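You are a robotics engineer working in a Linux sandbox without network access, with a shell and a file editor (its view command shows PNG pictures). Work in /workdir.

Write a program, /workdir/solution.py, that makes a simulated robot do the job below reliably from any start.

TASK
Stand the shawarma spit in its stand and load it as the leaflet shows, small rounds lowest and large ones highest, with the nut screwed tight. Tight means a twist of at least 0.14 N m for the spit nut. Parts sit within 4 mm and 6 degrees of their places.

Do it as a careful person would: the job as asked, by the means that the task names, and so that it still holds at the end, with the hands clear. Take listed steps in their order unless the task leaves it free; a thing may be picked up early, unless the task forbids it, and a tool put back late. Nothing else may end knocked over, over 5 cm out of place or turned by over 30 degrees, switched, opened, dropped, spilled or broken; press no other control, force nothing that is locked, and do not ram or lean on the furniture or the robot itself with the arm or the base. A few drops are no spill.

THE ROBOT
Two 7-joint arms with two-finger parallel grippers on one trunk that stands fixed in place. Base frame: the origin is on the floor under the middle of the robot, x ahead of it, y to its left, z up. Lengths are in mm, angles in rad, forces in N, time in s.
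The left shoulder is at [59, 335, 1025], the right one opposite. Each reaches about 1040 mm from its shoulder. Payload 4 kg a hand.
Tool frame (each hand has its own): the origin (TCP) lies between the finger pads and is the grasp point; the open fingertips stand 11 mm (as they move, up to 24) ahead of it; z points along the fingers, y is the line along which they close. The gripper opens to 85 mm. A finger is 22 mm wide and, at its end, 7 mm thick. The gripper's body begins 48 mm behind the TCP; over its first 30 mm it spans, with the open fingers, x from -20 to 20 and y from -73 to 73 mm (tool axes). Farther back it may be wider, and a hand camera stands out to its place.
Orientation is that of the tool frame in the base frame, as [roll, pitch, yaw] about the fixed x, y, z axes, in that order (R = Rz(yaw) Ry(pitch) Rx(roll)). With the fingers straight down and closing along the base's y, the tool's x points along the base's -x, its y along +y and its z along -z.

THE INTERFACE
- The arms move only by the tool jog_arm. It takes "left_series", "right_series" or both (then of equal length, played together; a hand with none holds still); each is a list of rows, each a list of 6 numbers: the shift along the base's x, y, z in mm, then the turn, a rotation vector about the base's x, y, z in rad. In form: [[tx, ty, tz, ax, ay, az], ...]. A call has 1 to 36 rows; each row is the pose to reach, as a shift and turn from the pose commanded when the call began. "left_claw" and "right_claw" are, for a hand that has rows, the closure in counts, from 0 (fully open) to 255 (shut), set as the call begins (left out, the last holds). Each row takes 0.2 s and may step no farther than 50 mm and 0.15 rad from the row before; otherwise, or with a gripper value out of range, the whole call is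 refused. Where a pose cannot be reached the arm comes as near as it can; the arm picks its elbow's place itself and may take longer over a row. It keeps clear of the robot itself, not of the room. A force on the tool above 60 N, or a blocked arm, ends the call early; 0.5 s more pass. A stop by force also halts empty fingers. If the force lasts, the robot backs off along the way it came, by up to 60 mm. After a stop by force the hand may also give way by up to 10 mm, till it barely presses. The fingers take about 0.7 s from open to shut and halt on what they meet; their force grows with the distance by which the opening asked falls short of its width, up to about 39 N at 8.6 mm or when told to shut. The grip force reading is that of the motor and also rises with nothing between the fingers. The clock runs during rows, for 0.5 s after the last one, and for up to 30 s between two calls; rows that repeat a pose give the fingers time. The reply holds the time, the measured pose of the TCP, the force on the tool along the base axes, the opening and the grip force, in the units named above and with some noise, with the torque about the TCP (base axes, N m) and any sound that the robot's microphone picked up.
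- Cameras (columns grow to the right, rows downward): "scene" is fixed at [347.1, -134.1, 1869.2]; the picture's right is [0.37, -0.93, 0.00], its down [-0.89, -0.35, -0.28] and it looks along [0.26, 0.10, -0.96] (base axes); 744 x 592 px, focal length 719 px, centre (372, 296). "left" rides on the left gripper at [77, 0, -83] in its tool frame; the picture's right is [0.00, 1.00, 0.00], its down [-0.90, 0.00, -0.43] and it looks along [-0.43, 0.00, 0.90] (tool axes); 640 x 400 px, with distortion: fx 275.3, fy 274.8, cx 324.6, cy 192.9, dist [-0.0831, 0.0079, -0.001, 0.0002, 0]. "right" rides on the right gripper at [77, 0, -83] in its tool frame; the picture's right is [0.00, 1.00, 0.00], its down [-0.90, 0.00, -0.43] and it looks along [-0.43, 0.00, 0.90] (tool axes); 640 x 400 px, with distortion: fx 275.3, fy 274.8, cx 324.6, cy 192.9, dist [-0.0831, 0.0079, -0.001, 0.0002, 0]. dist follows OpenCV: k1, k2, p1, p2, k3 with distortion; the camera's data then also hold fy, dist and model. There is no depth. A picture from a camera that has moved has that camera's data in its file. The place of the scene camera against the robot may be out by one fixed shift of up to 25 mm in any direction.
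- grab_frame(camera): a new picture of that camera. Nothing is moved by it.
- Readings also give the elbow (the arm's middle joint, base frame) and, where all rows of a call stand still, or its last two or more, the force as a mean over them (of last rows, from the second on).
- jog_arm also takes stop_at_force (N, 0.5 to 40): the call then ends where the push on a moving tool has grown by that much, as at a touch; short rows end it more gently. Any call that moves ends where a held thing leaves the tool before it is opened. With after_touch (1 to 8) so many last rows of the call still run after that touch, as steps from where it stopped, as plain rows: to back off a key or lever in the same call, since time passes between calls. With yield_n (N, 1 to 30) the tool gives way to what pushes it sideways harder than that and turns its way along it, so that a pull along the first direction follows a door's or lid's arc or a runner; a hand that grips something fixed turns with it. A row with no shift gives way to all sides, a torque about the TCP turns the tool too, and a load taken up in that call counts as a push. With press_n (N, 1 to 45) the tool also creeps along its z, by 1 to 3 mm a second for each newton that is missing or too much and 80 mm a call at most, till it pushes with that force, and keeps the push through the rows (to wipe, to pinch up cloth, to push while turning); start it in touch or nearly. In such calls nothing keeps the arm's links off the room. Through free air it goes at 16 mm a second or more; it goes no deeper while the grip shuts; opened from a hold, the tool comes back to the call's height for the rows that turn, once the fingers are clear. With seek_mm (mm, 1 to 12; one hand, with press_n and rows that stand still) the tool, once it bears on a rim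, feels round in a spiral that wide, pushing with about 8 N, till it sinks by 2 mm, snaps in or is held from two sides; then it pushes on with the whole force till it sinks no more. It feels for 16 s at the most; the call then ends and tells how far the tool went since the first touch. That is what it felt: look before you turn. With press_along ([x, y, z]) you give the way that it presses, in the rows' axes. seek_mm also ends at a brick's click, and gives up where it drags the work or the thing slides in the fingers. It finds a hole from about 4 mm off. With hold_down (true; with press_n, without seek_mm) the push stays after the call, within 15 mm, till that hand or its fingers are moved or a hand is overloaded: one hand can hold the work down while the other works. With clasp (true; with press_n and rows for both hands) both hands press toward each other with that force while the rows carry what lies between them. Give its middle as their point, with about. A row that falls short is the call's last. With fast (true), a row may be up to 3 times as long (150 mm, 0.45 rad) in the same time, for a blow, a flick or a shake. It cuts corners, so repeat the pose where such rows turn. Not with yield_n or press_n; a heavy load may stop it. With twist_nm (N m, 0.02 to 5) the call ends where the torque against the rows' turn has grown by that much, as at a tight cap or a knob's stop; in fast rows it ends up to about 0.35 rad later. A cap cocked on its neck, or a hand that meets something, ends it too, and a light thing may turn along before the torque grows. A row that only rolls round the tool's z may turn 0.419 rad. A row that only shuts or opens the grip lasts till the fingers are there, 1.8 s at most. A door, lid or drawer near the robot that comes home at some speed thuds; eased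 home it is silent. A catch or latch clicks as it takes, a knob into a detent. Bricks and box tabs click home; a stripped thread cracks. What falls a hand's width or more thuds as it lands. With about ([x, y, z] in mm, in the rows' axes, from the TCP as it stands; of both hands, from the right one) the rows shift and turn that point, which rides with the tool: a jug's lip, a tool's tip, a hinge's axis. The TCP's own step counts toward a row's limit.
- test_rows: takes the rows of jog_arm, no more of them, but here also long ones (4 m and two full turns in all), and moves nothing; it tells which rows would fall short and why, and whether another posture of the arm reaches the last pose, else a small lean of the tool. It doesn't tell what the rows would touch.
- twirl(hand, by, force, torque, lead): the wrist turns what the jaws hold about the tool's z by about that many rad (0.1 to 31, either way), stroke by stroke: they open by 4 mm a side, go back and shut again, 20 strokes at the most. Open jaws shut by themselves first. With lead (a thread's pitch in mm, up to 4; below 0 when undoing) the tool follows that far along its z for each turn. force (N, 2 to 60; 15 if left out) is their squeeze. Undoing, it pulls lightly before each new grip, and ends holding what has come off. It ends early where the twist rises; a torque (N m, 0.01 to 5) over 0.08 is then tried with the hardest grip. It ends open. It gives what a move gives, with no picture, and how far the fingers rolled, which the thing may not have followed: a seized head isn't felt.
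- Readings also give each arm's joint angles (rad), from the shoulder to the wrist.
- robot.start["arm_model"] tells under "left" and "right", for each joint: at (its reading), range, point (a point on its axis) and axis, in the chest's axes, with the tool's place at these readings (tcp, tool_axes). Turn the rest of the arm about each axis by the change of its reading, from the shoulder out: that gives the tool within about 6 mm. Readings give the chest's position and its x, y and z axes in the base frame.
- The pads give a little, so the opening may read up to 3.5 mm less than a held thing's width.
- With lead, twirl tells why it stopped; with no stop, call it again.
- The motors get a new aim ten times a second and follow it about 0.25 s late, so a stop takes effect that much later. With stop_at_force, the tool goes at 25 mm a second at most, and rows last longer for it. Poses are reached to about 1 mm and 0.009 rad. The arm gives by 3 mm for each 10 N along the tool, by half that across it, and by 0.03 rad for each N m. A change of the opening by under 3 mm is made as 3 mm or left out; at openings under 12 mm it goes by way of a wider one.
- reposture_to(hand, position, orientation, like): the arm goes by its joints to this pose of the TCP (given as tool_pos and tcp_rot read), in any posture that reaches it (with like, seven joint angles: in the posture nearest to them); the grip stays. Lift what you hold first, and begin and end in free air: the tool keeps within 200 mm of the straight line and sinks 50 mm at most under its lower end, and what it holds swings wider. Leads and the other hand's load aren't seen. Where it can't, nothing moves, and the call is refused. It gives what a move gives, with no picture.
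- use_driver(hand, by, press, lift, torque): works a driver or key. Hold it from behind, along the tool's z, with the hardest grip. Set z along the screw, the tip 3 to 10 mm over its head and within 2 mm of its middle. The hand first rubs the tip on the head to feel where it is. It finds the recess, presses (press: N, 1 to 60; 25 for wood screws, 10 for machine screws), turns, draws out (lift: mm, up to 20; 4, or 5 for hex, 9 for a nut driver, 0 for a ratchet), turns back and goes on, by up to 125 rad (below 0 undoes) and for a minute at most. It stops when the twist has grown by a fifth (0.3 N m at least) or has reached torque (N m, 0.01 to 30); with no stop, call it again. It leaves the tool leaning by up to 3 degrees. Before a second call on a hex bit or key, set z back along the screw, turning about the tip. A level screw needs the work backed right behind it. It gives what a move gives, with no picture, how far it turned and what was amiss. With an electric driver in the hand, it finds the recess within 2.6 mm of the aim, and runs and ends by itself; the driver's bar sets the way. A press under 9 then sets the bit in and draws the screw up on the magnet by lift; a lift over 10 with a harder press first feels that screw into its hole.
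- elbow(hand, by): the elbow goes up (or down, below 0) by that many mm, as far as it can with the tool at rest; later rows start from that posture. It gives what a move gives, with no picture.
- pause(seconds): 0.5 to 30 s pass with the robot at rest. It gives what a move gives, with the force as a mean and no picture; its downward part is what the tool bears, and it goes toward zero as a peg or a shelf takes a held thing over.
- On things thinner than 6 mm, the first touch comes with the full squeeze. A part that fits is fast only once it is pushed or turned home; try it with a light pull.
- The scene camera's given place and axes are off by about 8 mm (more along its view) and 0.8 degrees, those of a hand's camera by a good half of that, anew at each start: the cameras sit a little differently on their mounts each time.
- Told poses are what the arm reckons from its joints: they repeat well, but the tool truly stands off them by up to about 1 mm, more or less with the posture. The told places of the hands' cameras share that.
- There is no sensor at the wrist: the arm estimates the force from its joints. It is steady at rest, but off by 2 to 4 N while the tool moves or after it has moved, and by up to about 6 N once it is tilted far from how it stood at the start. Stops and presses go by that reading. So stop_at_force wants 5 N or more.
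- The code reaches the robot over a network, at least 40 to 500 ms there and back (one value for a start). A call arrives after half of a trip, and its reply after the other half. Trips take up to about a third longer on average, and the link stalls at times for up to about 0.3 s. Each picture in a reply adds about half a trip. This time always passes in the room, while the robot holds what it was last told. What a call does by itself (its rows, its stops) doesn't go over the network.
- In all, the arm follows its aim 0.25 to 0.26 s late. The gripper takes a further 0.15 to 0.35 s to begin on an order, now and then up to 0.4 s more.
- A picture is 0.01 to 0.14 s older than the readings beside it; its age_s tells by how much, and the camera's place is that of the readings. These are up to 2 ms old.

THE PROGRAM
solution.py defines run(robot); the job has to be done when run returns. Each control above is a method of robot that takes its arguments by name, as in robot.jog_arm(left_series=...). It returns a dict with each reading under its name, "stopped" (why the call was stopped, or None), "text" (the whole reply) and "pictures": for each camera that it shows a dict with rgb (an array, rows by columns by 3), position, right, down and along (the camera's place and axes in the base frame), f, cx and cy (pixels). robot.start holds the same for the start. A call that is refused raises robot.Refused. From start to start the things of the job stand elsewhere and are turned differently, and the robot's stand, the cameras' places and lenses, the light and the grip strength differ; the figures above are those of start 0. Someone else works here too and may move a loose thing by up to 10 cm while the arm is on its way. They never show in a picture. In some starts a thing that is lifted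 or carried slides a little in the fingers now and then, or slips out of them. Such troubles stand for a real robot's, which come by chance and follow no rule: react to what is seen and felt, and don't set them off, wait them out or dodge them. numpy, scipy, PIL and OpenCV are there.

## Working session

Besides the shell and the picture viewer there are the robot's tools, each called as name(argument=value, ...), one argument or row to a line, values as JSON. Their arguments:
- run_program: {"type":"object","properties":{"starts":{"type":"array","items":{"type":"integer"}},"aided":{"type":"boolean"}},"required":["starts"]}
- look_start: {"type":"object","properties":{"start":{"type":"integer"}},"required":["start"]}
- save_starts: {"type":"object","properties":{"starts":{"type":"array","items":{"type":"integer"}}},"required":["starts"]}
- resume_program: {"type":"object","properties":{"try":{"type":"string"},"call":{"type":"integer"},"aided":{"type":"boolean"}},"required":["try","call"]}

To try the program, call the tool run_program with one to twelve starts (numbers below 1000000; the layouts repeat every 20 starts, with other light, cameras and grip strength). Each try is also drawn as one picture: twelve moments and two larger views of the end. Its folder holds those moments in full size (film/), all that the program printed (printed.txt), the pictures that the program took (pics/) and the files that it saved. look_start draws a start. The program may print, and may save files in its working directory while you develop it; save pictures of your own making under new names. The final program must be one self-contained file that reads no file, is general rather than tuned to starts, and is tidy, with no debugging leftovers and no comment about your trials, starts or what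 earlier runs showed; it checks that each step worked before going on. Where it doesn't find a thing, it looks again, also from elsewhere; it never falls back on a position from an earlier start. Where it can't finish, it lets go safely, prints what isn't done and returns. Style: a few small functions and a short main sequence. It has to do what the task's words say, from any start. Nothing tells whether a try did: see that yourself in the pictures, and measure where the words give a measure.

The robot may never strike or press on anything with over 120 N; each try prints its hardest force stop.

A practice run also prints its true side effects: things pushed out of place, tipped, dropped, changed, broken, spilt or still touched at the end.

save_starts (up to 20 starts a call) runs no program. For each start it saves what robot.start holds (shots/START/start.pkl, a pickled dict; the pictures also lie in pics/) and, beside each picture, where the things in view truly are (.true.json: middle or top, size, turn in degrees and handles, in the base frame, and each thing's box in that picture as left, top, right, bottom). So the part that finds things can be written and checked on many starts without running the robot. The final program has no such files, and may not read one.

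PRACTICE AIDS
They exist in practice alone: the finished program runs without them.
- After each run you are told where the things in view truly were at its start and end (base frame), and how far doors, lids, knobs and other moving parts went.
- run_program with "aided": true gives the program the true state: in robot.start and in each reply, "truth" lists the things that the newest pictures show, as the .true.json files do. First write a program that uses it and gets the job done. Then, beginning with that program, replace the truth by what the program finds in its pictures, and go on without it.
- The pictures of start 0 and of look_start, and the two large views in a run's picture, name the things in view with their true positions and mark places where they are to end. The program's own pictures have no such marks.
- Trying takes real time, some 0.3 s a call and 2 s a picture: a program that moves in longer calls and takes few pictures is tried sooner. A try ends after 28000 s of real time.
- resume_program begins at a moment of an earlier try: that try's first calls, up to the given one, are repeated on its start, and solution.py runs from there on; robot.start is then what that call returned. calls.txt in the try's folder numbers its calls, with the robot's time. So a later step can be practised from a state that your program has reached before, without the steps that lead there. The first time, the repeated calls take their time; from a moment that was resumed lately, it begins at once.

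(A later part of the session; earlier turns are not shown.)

View /workdir/v/leaf.png

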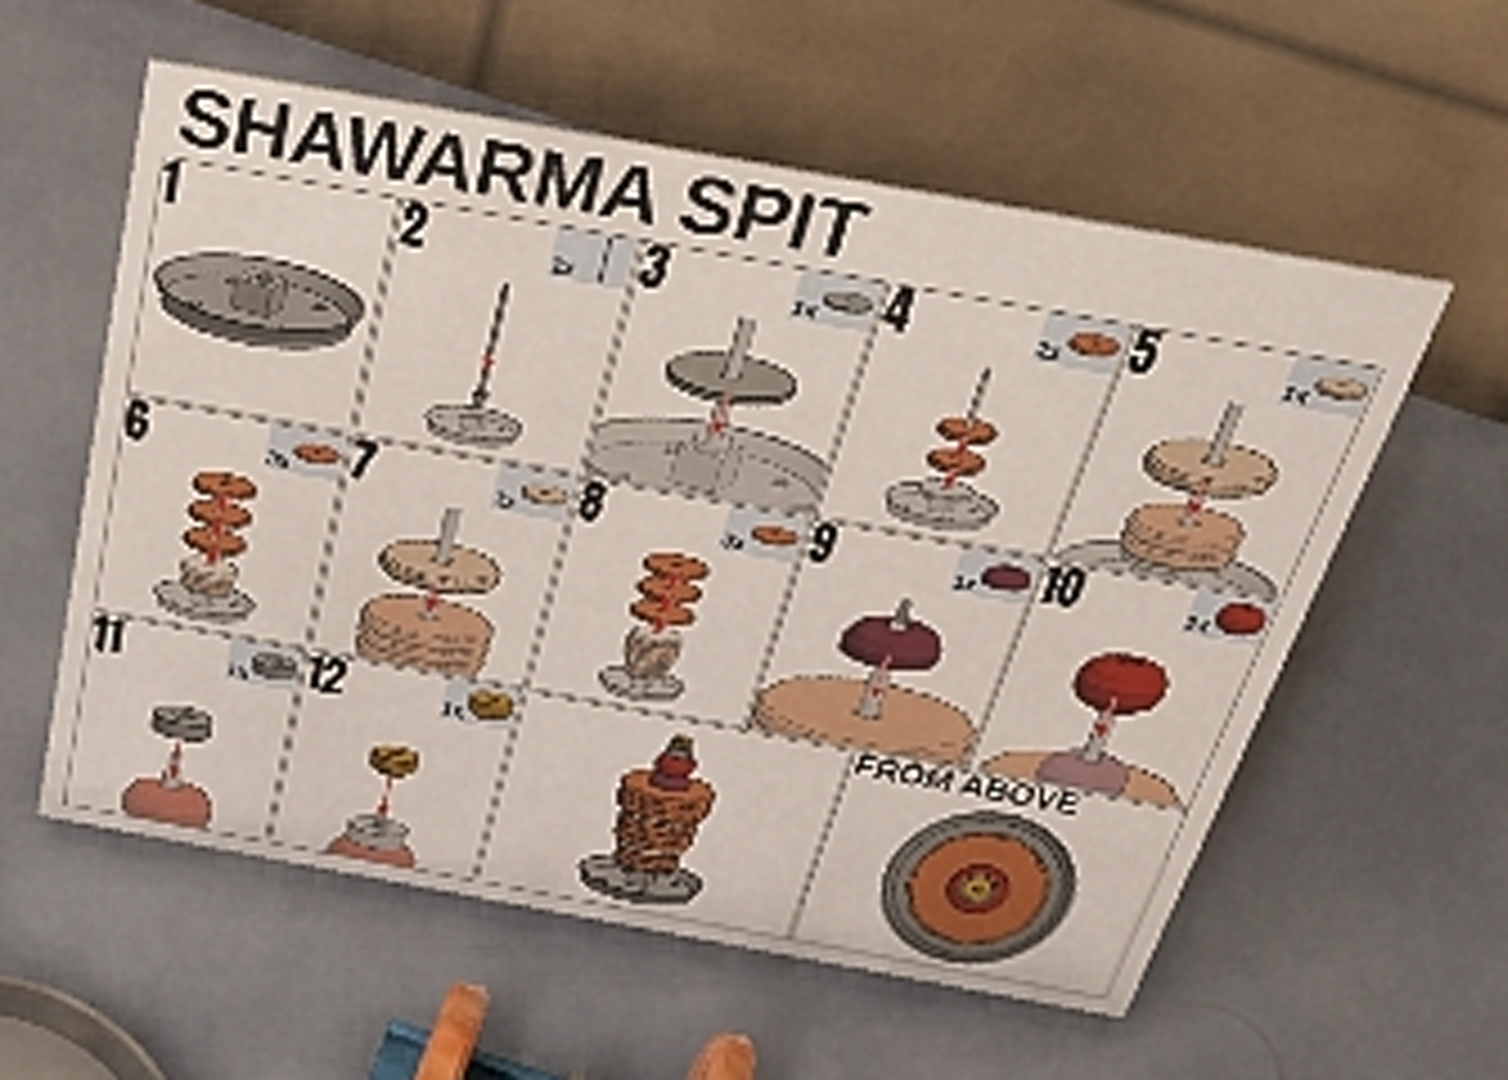

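View /workdir/v/things.png

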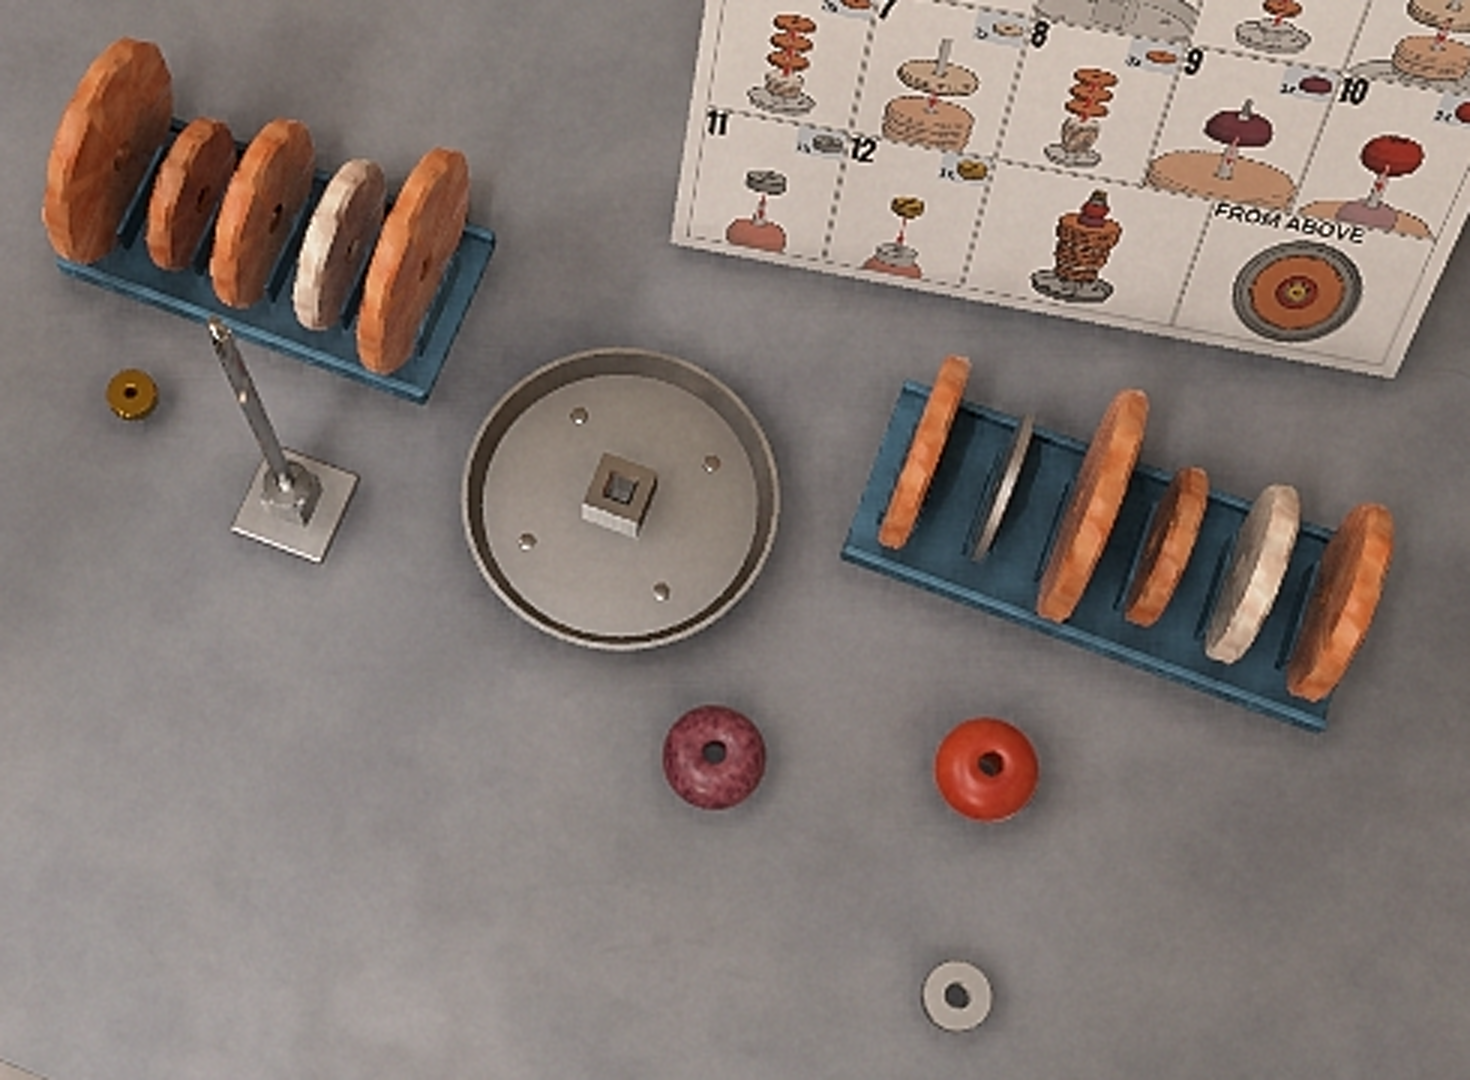

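View /workdir/v/m0.png

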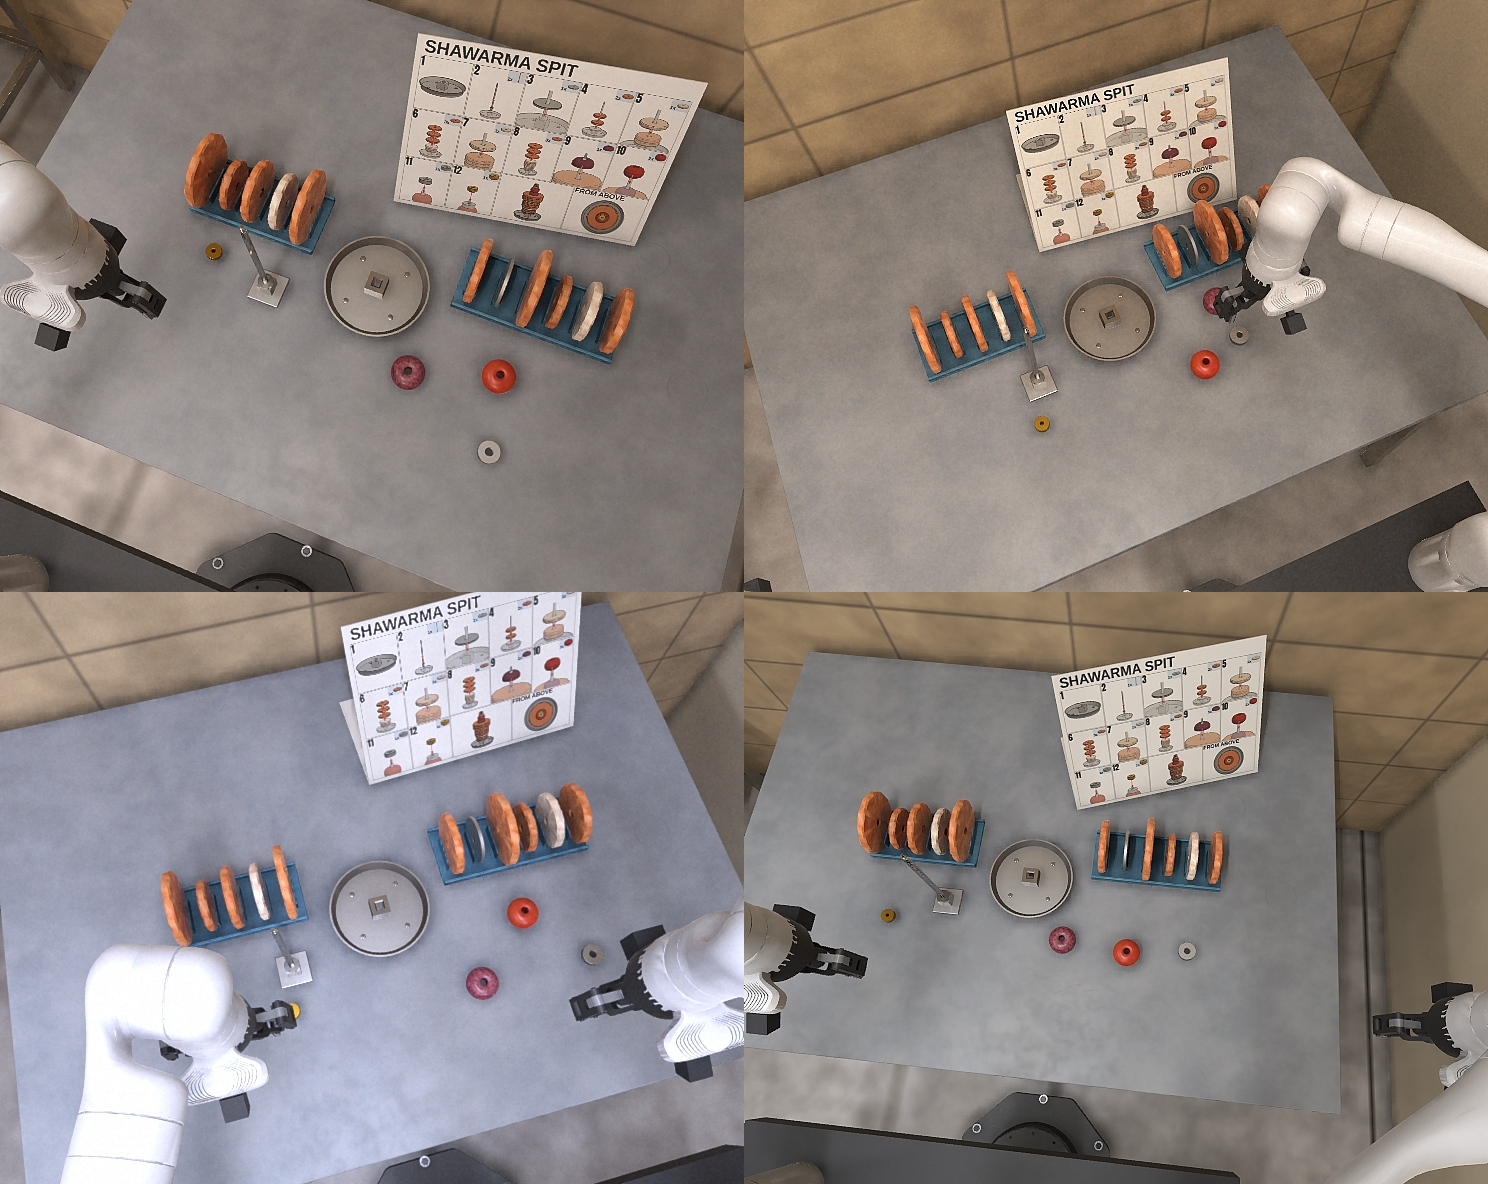

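View /workdir/v/m4.png

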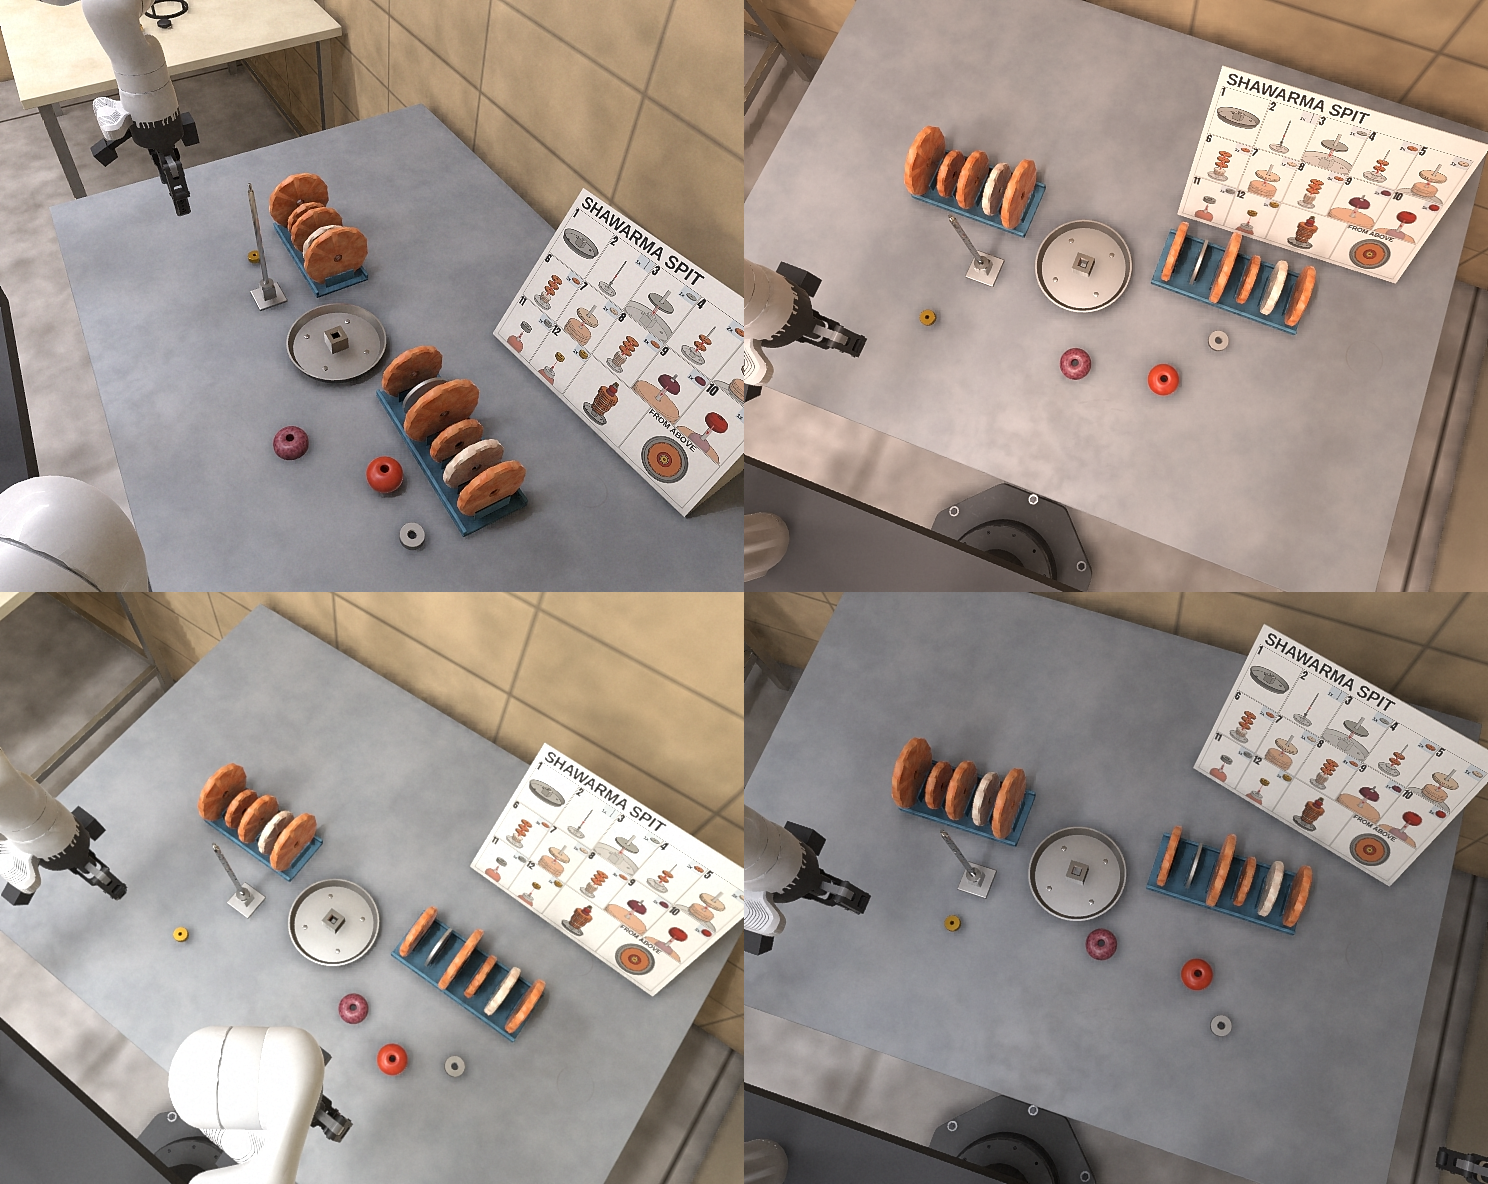

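```bash
cd /workdir; python3 -c "
import json,pickle
for i in range(20):
    t=json.load(open(f'shots/{i}/pics/000_scene.true.json'))['things']
    d=pickle.load(open(f'shots/{i}/start.pkl','rb'))
    print(i, len(t), d['left_tool_pos'], d['right_tool_pos'], d['chest position'], d['chest axes'][0])
    print('    ',' | '.join(x['name'].split()[0][:3]+' %d,%d,%d'%tuple(x['centre']) + (' y%d'%x['yaw'] if x['tilt']==0 else '') for x in t))
"
```

```text
0 16 [474.3, 265.9, 1035.0] [323.6, -556.9, 1084.0] [0.0, -0.0, 1024.8] [1.0, -0.0002, 0.0]
     sha 625,170,877 y-90 | foo 760,-194,787 | sma 760,286,789 | sma 760,-286,789 | fat 760,194,794 | med 760,240,799 | med 760,-148,799 | med 760,-378,799 | fat 760,-332,794 | lar 760,332,809 | lar 760,148,809 | lar 760,-240,809 | oni 574,-99,750 y-108 | cor 618,-237,757 y-105 | top 501,-261,746 y-92 | spi 649,280,747 y-127
1 16 [309.1, 573.2, 1113.5] [515.3, -174.2, 1021.3] [0.1, -0.0, 1024.8] [1.0, -0.0002, 0.0]
     sha 625,170,877 y-90 | foo 760,-194,787 | sma 760,286,789 | sma 760,-286,789 | fat 760,194,794 | med 760,240,799 | med 760,-148,799 | med 760,-378,799 | fat 760,-332,794 | lar 760,332,809 | lar 760,148,809 | lar 760,-240,809 | oni 647,-208,750 y-85 | cor 535,-126,757 y-118 | top 565,-214,746 y-125 | spi 548,192,747 y-108
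2 16 [489.8, 235.3, 1061.0] [410.7, -206.2, 1113.0] [0.1, -0.0, 1024.7] [1.0, -0.0002, 0.0]
     sha 625,170,877 y-90 | foo 760,-194,787 | sma 760,286,789 | sma 760,-286,789 | fat 760,194,794 | med 760,240,799 | med 760,-148,799 | med 760,-378,799 | fat 760,-332,794 | lar 760,332,809 | lar 760,148,809 | lar 760,-240,809 | oni 519,-137,750 y-59 | cor 617,-241,757 y-98 | top 518,-336,746 y-79 | spi 554,189,747 y-99
3 16 [417.7, 191.4, 1105.4] [420.6, -635.2, 1045.8] [-0.1, -0.1, 1024.9] [1.0, -0.0002, 0.0]
     sha 625,170,877 y-90 | foo 760,-194,787 | sma 760,286,789 | sma 760,-286,789 | fat 760,194,794 | med 760,240,799 | med 760,-148,799 | med 760,-378,799 | fat 760,-332,794 | lar 760,332,809 | lar 760,148,809 | lar 760,-240,809 | oni 567,-82,750 y-55 | cor 551,-217,757 y-99 | top 569,-339,746 y-123 | spi 579,285,747 y-61
4 16 [509.3, 189.9, 1018.5] [320.7, -559.3, 1069.9] [0.1, -0.0, 1024.8] [1.0, 0.0, 0.0]
     sha 625,170,877 y-90 | foo 760,-194,787 | sma 760,286,789 | sma 760,-286,789 | fat 760,194,794 | med 760,240,799 | med 760,-148,799 | med 760,-378,799 | fat 760,-332,794 | lar 760,332,809 | lar 760,148,809 | lar 760,-240,809 | oni 543,-149,750 y-74 | cor 647,-270,757 y-98 | top 640,-368,746 y-53 | spi 637,279,747 y-97
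5 16 [403.5, 220.6, 1099.9] [323.2, -556.9, 1112.6] [-0.2, 0.0, 1024.9] [1.0, -0.0002, 0.0]
     sha 625,170,877 y-90 | foo 760,-194,787 | sma 760,286,789 | sma 760,-286,789 | fat 760,194,794 | med 760,240,799 | med 760,-148,799 | med 760,-378,799 | fat 760,-332,794 | lar 760,332,809 | lar 760,148,809 | lar 760,-240,809 | oni 519,-51,750 y-115 | cor 545,-206,757 y-112 | top 647,-275,746 y-120 | spi 503,227,747 y-78
6 16 [476.6, 260.6, 1039.4] [421.0, -184.7, 1117.5] [0.0, -0.0, 1024.8] [1.0, -0.0002, 0.0]
     sha 625,170,877 y-90 | foo 760,-194,787 | sma 760,286,789 | sma 760,-286,789 | fat 760,194,794 | med 760,240,799 | med 760,-148,799 | med 760,-378,799 | fat 760,-332,794 | lar 760,332,809 | lar 760,148,809 | lar 760,-240,809 | oni 581,-131,750 y-111 | cor 549,-242,757 y-56 | top 607,-339,746 y-114 | spi 495,222,747 y-81
7 16 [480.6, 253.8, 1081.4] [414.8, -643.4, 1013.6] [-0.1, -0.0, 1024.8] [1.0, -0.0002, 0.0]
     sha 625,170,877 y-90 | foo 760,-194,787 | sma 760,286,789 | sma 760,-286,789 | fat 760,194,794 | med 760,240,799 | med 760,-148,799 | med 760,-378,799 | fat 760,-332,794 | lar 760,332,809 | lar 760,148,809 | lar 760,-240,809 | oni 583,-81,750 y-126 | cor 583,-256,757 y-104 | top 513,-321,746 y-88 | spi 536,180,747 y-73
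8 16 [416.4, 195.0, 1090.3] [319.1, -562.1, 1078.1] [-0.1, 0.0, 1024.8] [1.0, -0.0002, 0.0]
     sha 625,170,877 y-90 | foo 760,-194,787 | sma 760,286,789 | sma 760,-286,789 | fat 760,194,794 | med 760,240,799 | med 760,-148,799 | med 760,-378,799 | fat 760,-332,794 | lar 760,332,809 | lar 760,148,809 | lar 760,-240,809 | oni 631,-171,750 y-71 | cor 532,-168,757 y-81 | top 558,-323,746 y-127 | spi 511,256,747 y-62
9 16 [498.8, 215.9, 1041.7] [319.7, -562.1, 1062.0] [0.0, 0.1, 1024.6] [1.0, -0.0002, 0.0]
     sha 625,170,877 y-90 | foo 760,-194,787 | sma 760,286,789 | sma 760,-286,789 | fat 760,194,794 | med 760,240,799 | med 760,-148,799 | med 760,-378,799 | fat 760,-332,794 | lar 760,332,809 | lar 760,148,809 | lar 760,-240,809 | oni 584,-99,750 y-64 | cor 639,-241,757 y-109 | top 630,-352,746 y-121 | spi 556,190,747 y-105
10 16 [389.5, 669.9, 1036.6] [440.7, -131.8, 1099.1] [0.0, -0.2, 1024.7] [1.0, 0.0, 0.0]
     sha 625,170,877 y-90 | foo 760,-194,787 | sma 760,286,789 | sma 760,-286,789 | fat 760,194,794 | med 760,240,799 | med 760,-148,799 | med 760,-378,799 | fat 760,-332,794 | lar 760,332,809 | lar 760,148,809 | lar 760,-240,809 | oni 579,-142,750 y-126 | cor 628,-270,757 y-96 | top 643,-354,746 y-121 | spi 538,272,747 y-115
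11 16 [459.7, 290.3, 1030.0] [434.6, -150.4, 1048.0] [0.0, -0.1, 1024.9] [1.0, -0.0002, 0.0]
     sha 625,170,877 y-90 | foo 760,-194,787 | sma 760,286,789 | sma 760,-286,789 | fat 760,194,794 | med 760,240,799 | med 760,-148,799 | med 760,-378,799 | fat 760,-332,794 | lar 760,332,809 | lar 760,148,809 | lar 760,-240,809 | oni 508,-50,750 y-83 | cor 540,-136,757 y-94 | top 559,-275,746 y-109 | spi 535,287,747 y-91
12 16 [498.1, 217.4, 1015.7] [320.8, -560.5, 1060.6] [-0.1, 0.1, 1024.8] [1.0, -0.0002, 0.0]
     sha 625,170,877 y-90 | foo 760,-194,787 | sma 760,286,789 | sma 760,-286,789 | fat 760,194,794 | med 760,240,799 | med 760,-148,799 | med 760,-378,799 | fat 760,-332,794 | lar 760,332,809 | lar 760,148,809 | lar 760,-240,809 | oni 625,-141,750 y-63 | cor 513,-129,757 y-101 | top 538,-360,746 y-128 | spi 488,250,747 y-94
13 16 [400.1, 226.3, 1115.4] [438.3, -138.8, 1050.2] [0.0, -0.3, 1024.8] [1.0, -0.0002, 0.0]
     sha 625,170,877 y-90 | foo 760,-194,787 | sma 760,286,789 | sma 760,-286,789 | fat 760,194,794 | med 760,240,799 | med 760,-148,799 | med 760,-378,799 | fat 760,-332,794 | lar 760,332,809 | lar 760,148,809 | lar 760,-240,809 | oni 568,-37,750 y-103 | cor 547,-147,757 y-112 | top 638,-240,746 y-98 | spi 506,241,747 y-55
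14 16 [467.4, 276.9, 1106.0] [420.0, -187.9, 1107.2] [-0.0, -0.1, 1024.8] [1.0, 0.0, 0.0]
     sha 625,170,877 y-90 | foo 760,-194,787 | sma 760,286,789 | sma 760,-286,789 | fat 760,194,794 | med 760,240,799 | med 760,-148,799 | med 760,-378,799 | fat 760,-332,794 | lar 760,332,809 | lar 760,148,809 | lar 760,-240,809 | oni 566,-52,750 y-90 | cor 503,-218,757 y-105 | top 641,-207,746 y-83 | spi 549,228,747 y-54
15 16 [501.8, 209.0, 1051.0] [441.7, -128.3, 1084.8] [0.0, 0.0, 1024.8] [1.0, -0.0002, 0.0]
     sha 625,170,877 y-90 | foo 760,-194,787 | sma 760,286,789 | sma 760,-286,789 | fat 760,194,794 | med 760,240,799 | med 760,-148,799 | med 760,-378,799 | fat 760,-332,794 | lar 760,332,809 | lar 760,148,809 | lar 760,-240,809 | oni 613,-159,750 y-53 | cor 487,-117,757 y-90 | top 527,-244,746 y-88 | spi 508,262,747 y-79
16 16 [420.3, 186.5, 1117.4] [423.1, -180.0, 1076.8] [0.1, -0.1, 1024.9] [1.0, -0.0002, 0.0]
     sha 625,170,877 y-90 | foo 760,-194,787 | sma 760,286,789 | sma 760,-286,789 | fat 760,194,794 | med 760,240,799 | med 760,-148,799 | med 760,-378,799 | fat 760,-332,794 | lar 760,332,809 | lar 760,148,809 | lar 760,-240,809 | oni 639,-182,750 y-89 | cor 538,-260,757 y-60 | top 570,-354,746 y-89 | spi 544,183,747 y-52
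17 16 [485.7, 244.0, 1028.7] [326.0, -554.1, 1066.0] [0.1, -0.0, 1024.9] [1.0, 0.0, 0.0]
     sha 625,170,877 y-90 | foo 760,-194,787 | sma 760,286,789 | sma 760,-286,789 | fat 760,194,794 | med 760,240,799 | med 760,-148,799 | med 760,-378,799 | fat 760,-332,794 | lar 760,332,809 | lar 760,148,809 | lar 760,-240,809 | oni 503,-32,750 y-62 | cor 620,-240,757 y-93 | top 513,-246,746 y-105 | spi 498,254,747 y-55
18 16 [463.2, 285.1, 1079.1] [323.8, -554.7, 1092.4] [0.1, -0.0, 1024.9] [1.0, -0.0002, 0.0]
     sha 625,170,877 y-90 | foo 760,-194,787 | sma 760,286,789 | sma 760,-286,789 | fat 760,194,794 | med 760,240,799 | med 760,-148,799 | med 760,-378,799 | fat 760,-332,794 | lar 760,332,809 | lar 760,148,809 | lar 760,-240,809 | oni 594,-66,750 y-125 | cor 545,-251,757 y-120 | top 617,-342,746 y-109 | spi 619,277,747 y-72
19 16 [419.8, 187.2, 1071.8] [410.1, -207.6, 1094.1] [0.1, -0.0, 1025.0] [1.0, -0.0002, 0.0]
     sha 625,170,877 y-90 | foo 760,-194,787 | sma 760,286,789 | sma 760,-286,789 | fat 760,194,794 | med 760,240,799 | med 760,-148,799 | med 760,-378,799 | fat 760,-332,794 | lar 760,332,809 | lar 760,148,809 | lar 760,-240,809 | oni 600,-172,750 y-86 | cor 520,-255,757 y-62 | top 604,-337,746 y-101 | spi 525,202,747 y-91
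```

```bash
mkdir -p /workdir/dev; cd /workdir; cat > dev/base.py <<'EOF'
import numpy as np, time, pickle
from scipy.spatial.transform import Rotation as Rot, Slerp
def unit(v):
    v=np.asarray(v,float); return v/np.linalg.norm(v)
def frame(z,x):
    z=unit(z); x=unit(np.asarray(x,float)-z*np.dot(x,z)); return np.column_stack([x,np.cross(z,x),z])
def leaning(az,tilt,roll=0):
    "tool z leans from straight down toward azimuth az (deg) by tilt; roll 0: camera on top/far side"
    a,t=np.radians(az),np.radians(tilt)
    h=np.array([np.cos(a),np.sin(a),0]); up=np.array([0,0,1.])
    R=frame(h*np.sin(t)-up*np.cos(t),h*np.cos(t)+up*np.sin(t))
    return R@Rot.from_rotvec([0,0,np.radians(roll)]).as_matrix()
class Arm:
    def __init__(s,robot,side):
        s.robot,s.side=robot,side; s.last=robot.start; s.sync()
    def sync(s):
        s.p,s.R=s.pose()
    def pose(s):
        return np.array(s.last[s.side+'_tool_pos']),Rot.from_euler('xyz',s.last[s.side+'_tcp_rot']).as_matrix()
    def go(s,p=None,R=None,step=40,turn=0.12,claw=None,hold=0,**kw):
        p=s.p if p is None else np.asarray(p,float); R=s.R if R is None else R
        d=p-s.p; w=Rot.from_matrix(R@s.R.T).as_rotvec()
        n=max(1,int(np.ceil(max(np.linalg.norm(d)/step,np.linalg.norm(w)/turn))))
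        done=0
        while done<n:
            k=min(36-hold,n-done)
            rows=[list(np.r_[d,w]*(i+1)/n) for i in range(k)]
            if done+k==n: rows+= [rows[-1]]*hold
            a={s.side+'_series':[[float(x) for x in r] for r in rows]}
            if claw is not None: a[s.side+'_claw']=int(claw)
            s.last=s.robot.jog_arm(**a,**kw)
            s.p=s.p+d*k/n; s.R=Rot.from_rotvec(w*k/n).as_matrix()@s.R
            done+=k
            if s.last['stopped']:
                print('STOPPED',s.last['stopped']); s.sync(); break
        return s.last
    def repost(s,p,R,like=None):
        kw={} if like is None else dict(like=[float(x) for x in like])
        s.last=s.robot.reposture_to(hand=s.side,position=[float(x) for x in p],orientation=[float(x) for x in Rot.from_matrix(R).as_euler('xyz')],**kw)
        s.p,s.R=np.array(p,float),R
        return s.last
    def report(s,tag=''):
        p,R=s.pose()
        print(tag,s.side,'t',s.last['clock'],'p',p,'err',(p-s.p).round(1),np.degrees(Rot.from_matrix(R@s.R.T).as_rotvec()).round(2),'q',s.last[s.side+'_joint angles'],'elb',s.last[s.side+'_elbow'],'F',s.last[s.side+'_wrist_force'],'w',s.last[s.side+'_gripper_width'],s.last[s.side+'_grasp_force'])
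EOF
cat > dev/e1.py <<'EOF'
def run(robot):
    L,Rr=Arm(robot,'left'),Arm(robot,'right')
    t=time.time()
    r=L.go([420,330,1100]); print(time.time()-t); print(r['text']); print(r.keys(), r['pictures'].keys())
    t=time.time(); r=robot.grab_frame(camera='left'); print(time.time()-t); print(r['text'], r.keys())
    r=L.repost([450,300,1100],leaning(0,45)); print(r['text']); L.report()
    r=Rr.repost([450,-350,1100],leaning(0,45)); Rr.report()
    robot.grab_frame(camera='scene')
    Rr.go([600,-260,950]); Rr.report(); robot.grab_frame(camera='right')
    Rr.go([620,-20,880],leaning(0,30)); Rr.report(); robot.grab_frame(camera='right')
    Rr.go([660,0,820],leaning(0,30)); Rr.report(); robot.grab_frame(camera='right')
    Rr.go([600,-20,860],leaning(20,70)); Rr.report(); robot.grab_frame(camera='right')
    Rr.go([680,-40,860],leaning(-60,50)); Rr.report(); robot.grab_frame(camera='right')
    Rr.go([600,-60,900],leaning(20,50))
    Rr.go([580,90,830],leaning(60,70)); Rr.report(); robot.grab_frame(camera='right')
    Rr.go([600,120,960],leaning(60,90)); Rr.report(); robot.grab_frame(camera='right'); robot.grab_frame(camera='left');robot.grab_frame(camera='scene')
    print(time.time()-t)
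EOF
cat dev/base.py dev/e1.py > solution.py
```

```text
(no output)
```

run_program(
  starts=[0],
  aided=true,
)

```text
start 0: the program ran to its end; ended at 43 s after 22 calls; force stops 0; side effects: none; picture: runs/002_start0/film.png
truly, at the start (base frame, mm): shawarma spit middle [625.0, 170.0, 877.0], turned -90.0 degrees; foot plate middle [760.0, -194.0, 787.0], turned 90.0 degrees; small chicken round middle [760.0, 286.0, 789.0], turned 90.0 degrees; small chicken round middle [760.0, -286.0, 789.0], turned 90.0 degrees; fat round middle [760.0, 194.0, 794.0], turned 90.0 degrees; medium chicken round middle [760.0, 240.0, 799.0], turned 180.0 degrees; medium chicken round middle [760.0, -148.0, 799.0], turned 180.0 degrees; medium chicken round middle [760.0, -378.0, 799.0], turned 180.0 degrees; fat round middle [760.0, -332.0, 794.0], turned 90.0 degrees; large chicken round middle [760.0, 332.0, 809.0], turned 90.0 degrees; large chicken round middle [760.0, 148.0, 809.0], turned 90.0 degrees; large chicken round middle [760.0, -240.0, 809.0], turned 90.0 degrees; onion half middle [574.0, -99.0, 750.0], turned -108.0 degrees; cored tomato middle [618.0, -237.0, 757.0], turned -105.0 degrees; top collar middle [501.0, -261.0, 746.0], turned -92.0 degrees; spit nut middle [649.0, 280.0, 747.0], turned -127.0 degrees
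truly, at the end (base frame, mm): shawarma spit middle [625.0, 170.0, 877.0], turned -90.0 degrees; foot plate middle [760.0, -194.0, 787.0], turned 90.0 degrees; small chicken round middle [760.0, 286.0, 789.0], turned 90.0 degrees; small chicken round middle [760.0, -286.0, 789.0], turned 90.0 degrees; fat round middle [760.0, 194.0, 794.0], turned 90.0 degrees; medium chicken round middle [760.0, 240.0, 799.0], turned 180.0 degrees; medium chicken round middle [760.0, -148.0, 799.0], turned 180.0 degrees; medium chicken round middle [760.0, -378.0, 799.0], turned 180.0 degrees; fat round middle [760.0, -332.0, 794.0], turned 90.0 degrees; large chicken round middle [760.0, 332.0, 809.0], turned 90.0 degrees; large chicken round middle [760.0, 148.0, 809.0], turned 90.0 degrees; large chicken round middle [760.0, -240.0, 809.0], turned 90.0 degrees; onion half middle [574.0, -99.0, 750.0], turned -108.0 degrees; cored tomato middle [618.0, -237.0, 757.0], turned -105.0 degrees; top collar middle [501.0, -261.0, 746.0], turned -92.0 degrees; spit nut middle [649.0, 280.0, 747.0], turned -127.0 degrees
91
taken dict_keys(['stopped', 'text', 'taken', 'truth', 'pictures'])
clock: 9.7
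left_tool_pos: [449.9, 299.8, 1099.8]
left_tcp_rot: [-3.135, -0.784, -0.007]
left_wrist_force: [1.3, -1.6, 0.9]
left_moment: [0.16, 0.35, 0.2]
left_gripper_width: 85.2
left_grasp_force: 0.1
left_joint angles: [-1.023, -0.456, -0.7, 2.199, -0.829, 0.651, 0.771]
left_elbow: [-44.0, 172.1, 1401.0]
right_tool_pos: [323.6, -556.9, 1084.0]
right_tcp_rot: [3.14, 0.0, 3.142]
right_wrist_force: [-1.7, 0.4, 0.7]
right_moment: [-0.1, -0.19, -0.09]
right_gripper_width: 85.2
right_grasp_force: 0.1
right_joint angles: [-0.564, 0.087, 0.168, 1.646, -0.016, 1.41, -2.409]
right_elbow: [89.1, -355.0, 1444.0]
chest position: [0.0, -0.0, 1024.8]
chest axes: [[1.0, 0.0, 0.0], [0.0, 1.0, 0.0], [0.0, 0.0, 1.0]]
 left t 9.7 p [ 449.9  299.8 1099.8] err [-0.1 -0.2 -0.2] [ 0.27  0.08 -0.13] q [-1.023, -0.456, -0.7, 2.199, -0.829, 0.651, 0.771] elb [-44.0, 172.1, 1401.0] F [1.3, -1.6, 0.9] w 85.2 0.1
 right t 15.8 p [ 450.2 -350.1 1100. ] err [ 0.2 -0.1  0. ] [-0.06 -0.03 -0.06] q [0.82, -0.419, 0.59, 2.234, 0.703, 0.564, -0.648] elb [-49.9, -457.1, 1410.9] F [-2.1, -1.5, -1.1] w 85.2 0.1
 right t 18.4 p [ 600.1 -260.4  949.6] err [ 0.1 -0.4 -0.4] [-0.06  0.08 -0.18] q [0.688, 0.379, 0.609, 2.175, 0.504, -0.147, -0.73] elb [186.9, -234.0, 1414.0] F [-4.0, 0.4, 1.4] w 85.2 0.0
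 right t 21.9 p [620.  -20.7 879.8] err [ 0.  -0.7 -0.2] [ 0.18  0.09 -0.07] q [0.853, 0.703, 0.335, 1.585, 0.197, 0.461, -0.801] elb [243.9, -128.0, 1344.9] F [-3.2, 1.0, -0.8] w 85.2 0.0
 right t 24.6 p [6.597e+02 3.000e-01 8.206e+02] err [-0.3  0.3  0.6] [ 0.28 -0.02  0.05] q [0.81, 0.874, 0.311, 1.447, 0.173, 0.424, -0.801] elb [288.1, -99.0, 1293.0] F [-1.6, 0.0, -1.0] w 85.2 0.2
 right t 28.1 p [600.2 -20.2 859.8] err [ 0.2 -0.2 -0.2] [0.24 0.01 0.22] q [1.295, 1.168, 0.913, 2.231, -0.052, -1.045, -0.89] elb [172.9, 42.1, 1184.9] F [-4.0, -1.5, 1.0] w 85.2 0.0
 right t 32.1 p [679.9 -39.9 859.2] err [-0.1  0.1 -0.8] [-0.15 -0.02 -0.06] q [1.012, 1.389, 1.1, 0.593, -0.199, 1.48, -1.625] elb [287.0, 16.9, 1095.0] F [-3.5, 3.3, -0.6] w 85.2 0.0
 right t 38.8 p [580.5  89.5 830.2] err [ 0.5 -0.5  0.2] [-0.25 -0.01  0.04] q [0.754, 1.072, 0.48, 1.967, 0.641, -1.325, -0.449] elb [333.9, -81.1, 1224.1] F [-2.8, -4.9, 3.6] w 85.2 0.0
 right t 40.9 p [600.4 119.4 960.5] err [ 0.4 -0.6  0.5] [-0.21 -0.05 -0.1 ] q [0.724, 1.0, 0.417, 1.93, 0.52, -1.529, -0.422] elb [330.1, -98.9, 1250.0] F [-3.3, -3.2, 2.3] w 85.2 0.1
34.67394232749939
```

```bash
cd /workdir; ls -R runs/002_start0; head -50 runs/002_start0/printed.txt; cat runs/002_start0/calls.txt | cut -c1-200
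```

```text
runs/002_start0:
calls.txt
film
film.png
pics
printed.txt
solution.py

runs/002_start0/film:
00_0s.png
01_10s.png
02_16s.png
03_16s.png
04_16s.png
05_22s.png
06_28s.png
07_36s.png
08_41s.png
09_41s.png
10_42s.png
11_43s.png

runs/002_start0/pics:
000_left.json
000_left.png
000_right.json
000_right.png
000_scene.json
000_scene.png
002_left.json
002_left.png
007_scene.json
007_scene.png
009_right.json
009_right.png
012_right.json
012_right.png
014_right.json
014_right.png
017_right.json
017_right.png
019_right.json
019_right.png
023_right.json
023_right.png
026_right.json
026_right.png
027_left.json
027_left.png
028_scene.json
028_scene.png
1.2038252353668213
clock: 1.6
left_tool_pos: [419.7, 329.9, 1100.5]
left_tcp_rot: [3.142, 0.002, -3.141]
left_wrist_force: [1.0, -0.2, 0.9]
left_moment: [0.04, 0.2, 0.03]
left_gripper_width: 85.2
left_grasp_force: 0.1
left_joint angles: [-0.459, 0.143, -0.534, 1.55, 0.073, 1.468, 3.063]
left_elbow: [108.1, 361.0, 1441.9]
right_tool_pos: [323.6, -556.9, 1083.9]
right_tcp_rot: [3.14, -0.002, 3.142]
right_wrist_force: [-0.5, 0.4, -0.8]
right_moment: [-0.14, -0.16, 0.04]
right_gripper_width: 85.2
right_grasp_force: 0.1
right_joint angles: [-0.564, 0.087, 0.168, 1.646, -0.016, 1.41, -2.409]
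right_elbow: [89.1, -355.0, 1444.0]
left joints allow a turn about the tool's z of: [0.0, -6.109]
chest position: [0.0, -0.0, 1024.8]
chest axes: [[1.0, 0.0001, 0.0], [-0.0001, 1.0, 0.0], [0.0, 0.0, 1.0]]
dict_keys(['stopped', 'text', 'clock', 'left_tool_pos', 'left_tcp_rot', 'left_wrist_force', 'left_moment', 'left_gripper_width', 'left_grasp_force', 'left_joint angles', 'left_elbow', 'right_tool_pos', 'right_tcp_rot', 'right_wrist_force', 'right_moment', 'right_gripper_width', 'right_grasp_force', 'right_joint angles', 'right_elbow', "left joints allow a turn about the tool's z of", 'chest position', 'chest axes', 'truth', 'pictures']) dict_keys([])
0.8603119850158691
taken dict_keys(['stopped', 'text', 'taken', 'truth', 'pictures'])
clock: 9.7
left_tool_pos: [449.9, 299.8, 1099.8]
left_tcp_rot: [-3.135, -0.784, -0.007]
left_wrist_force: [1.3, -1.6, 0.9]
left_moment: [0.16, 0.35, 0.2]
left_gripper_width: 85.2
left_grasp_force: 0.1
left_joint angles: [-1.023, -0.456, -0.7, 2.199, -0.829, 0.651, 0.771]
left_elbow: [-44.0, 172.1, 1401.0]
right_tool_pos: [323.6, -556.9, 1084.0]
right_tcp_rot: [3.14, 0.0, 3.142]
right_wrist_force: [-1.7, 0.4, 0.7]
right_moment: [-0.1, -0.19, -0.09]
right_gripper_width: 85.2
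right_grasp_force: 0.1
right_joint angles: [-0.564, 0.087, 0.168, 1.646, -0.016, 1.41, -2.409]
right_elbow: [89.1, -355.0, 1444.0]
chest position: [0.0, -0.0, 1024.8]
chest axes: [[1.0, 0.0, 0.0], [0.0, 1.0, 0.0], [0.0, 0.0, 1.0]]
 left t 9.7 p [ 449.9  299.8 1099.8] err [-0.1 -0.2 -0.2] [ 0.27  0.08 -0.13] q [-1.023, -0.456, -0.7, 2.199, -0.829, 0.651, 0.771] elb [-44.0, 172.1, 1401.0] F [1.3, -1.6, 0.9] w 85.2 0.1
 right t 15.8 p [ 450.2 -350.1 1100. ] err [ 0.2 -0.1  0. ] [-0.06 -0.03 -0.06] q [0.82, -0.419, 0.59, 2.234, 0.703, 0.564, -0.648] elb [-49.9, -457.1, 1410.9] F [-2.1, -1.5, -1.1] w 85.2 0.1
 right t 18.4 p [ 600.1 -260.4  949.6] err [ 0.1 -0.4 -0.4] [-0.06  0.08 -0.18] q [0.688, 0.379, 0.609, 2.175, 0.504, -0.147, -0.73] elb [186.9, -234.0, 1414.0] F [-4.0, 0.4, 1.4] w 85.2 0.0
 right t 21.9 p [620.  -20.7 879.8] err [ 0.  -0.7 -0.2] [ 0.18  0.09 -0.07] q [0.853, 0.703, 0.335, 1.585, 0.197, 0.461, -0.801] elb [243.9, -128.0, 1344.9] F [-3.2, 1.0, -0.8] w 85.2 0.0
 right t 24.6 p [6.597e+02 3.000e-01 8.206e+02] err [-0.3  0.3  0.6] [ 0.28 -0.02  0.05] q [0.81, 0.874, 0.311, 1.447, 0.173, 0.424, -0.801] elb [288.1, -99.0, 1293.0] F [-1.6, 0.0, -1.0] w 85.2 0.2
 right t 28.1 p [600.2 -20.2 859.8] err [ 0.2 -0.2 -0.2] [0.24 0.01 0.22] q [1.295, 1.168, 0.913, 2.231, -0.052, -1.045, -0.89] elb [172.9, 42.1, 1184.9] F [-4.0, -1.5, 1.0] w 85.2 0.0
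 right t 32.1 p [679.9 -39.9 859.2] err [-0.1  0.1 -0.8] [-0.15 -0.02 -0.06] q [1.012, 1.389, 1.1, 0.593, -0.199, 1.48, -1.625] elb [287.0, 16.9, 1095.0] F [-3.5, 3.3, -0.6] w 85.2 0.0
1 1.6 s jog_arm
2 2.0 s grab_frame
3 9.7 s reposture_to
4 15.8 s reposture_to
5 16.1 s grab_frame
6 18.4 s jog_arm
7 18.8 s grab_frame
8 21.9 s jog_arm
9 22.3 s grab_frame
10 24.6 s jog_arm
11 24.9 s grab_frame
12 28.1 s jog_arm
13 28.4 s grab_frame
14 32.1 s jog_arm
15 32.4 s grab_frame
16 35.8 s jog_arm
17 38.8 s jog_arm
18 39.1 s grab_frame
19 40.9 s jog_arm
20 41.3 s grab_frame
21 41.8 s grab_frame
22 42.3 s grab_frame
```

View /workdir/runs/002_start0/film.png

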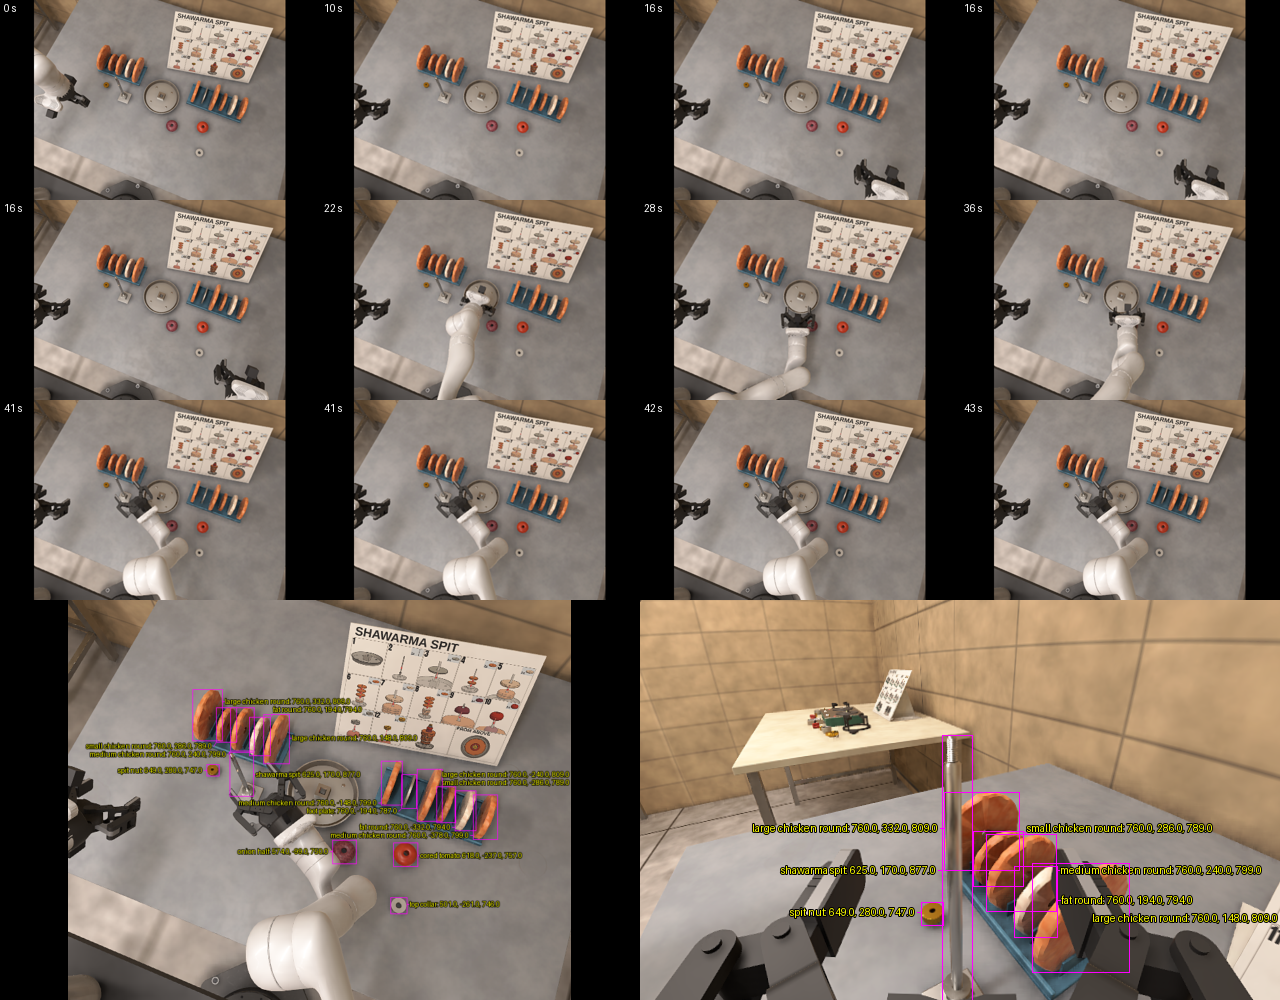

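```bash
cd /workdir; cat > dev/mont.py <<'EOF'
import sys,cv2,numpy as np
def mont(files,out,cols=2,scale=1.0):
    ims=[cv2.imread(f) if isinstance(f,str) else f for f in files]
    h=max(i.shape[0] for i in ims); w=max(i.shape[1] for i in ims)
    o=[]
    for f,i in zip(files,ims):
        c=np.zeros((h,w,3),np.uint8); c[:i.shape[0],:i.shape[1]]=i
        if scale!=1: c=cv2.resize(c,None,fx=scale,fy=scale,interpolation=cv2.INTER_CUBIC if scale>1 else cv2.INTER_AREA)
        if isinstance(f,str): cv2.putText(c,f.split('/')[-1][:-4],(4,14),0,0.5,(0,255,0),1)
        o.append(c)
    while len(o)%cols: o.append(np.zeros_like(o[0]))
    cv2.imwrite(out,np.vstack([np.hstack(o[i:i+cols]) for i in range(0,len(o),cols)]))
if __name__=='__main__':
    mont(sys.argv[4:],sys.argv[1],int(sys.argv[2]),float(sys.argv[3]))
EOF
P=runs/002_start0/pics; python3 dev/mont.py v/a.png 2 1.2 $P/009_right.png $P/012_right.png $P/014_right.png $P/017_right.png $P/019_right.png $P/023_right.png
python3 -c "
import cv2
a=cv2.imread('$P/026_right.png')[120:400,260:380]; b=cv2.imread('$P/023_right.png')[100:380,200:440]
import numpy as np
cv2.imwrite('v/b.png',cv2.resize(np.hstack([a,b]),None,fx=4,fy=4,interpolation=cv2.INTER_CUBIC))"
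```

```text
(no output)
```

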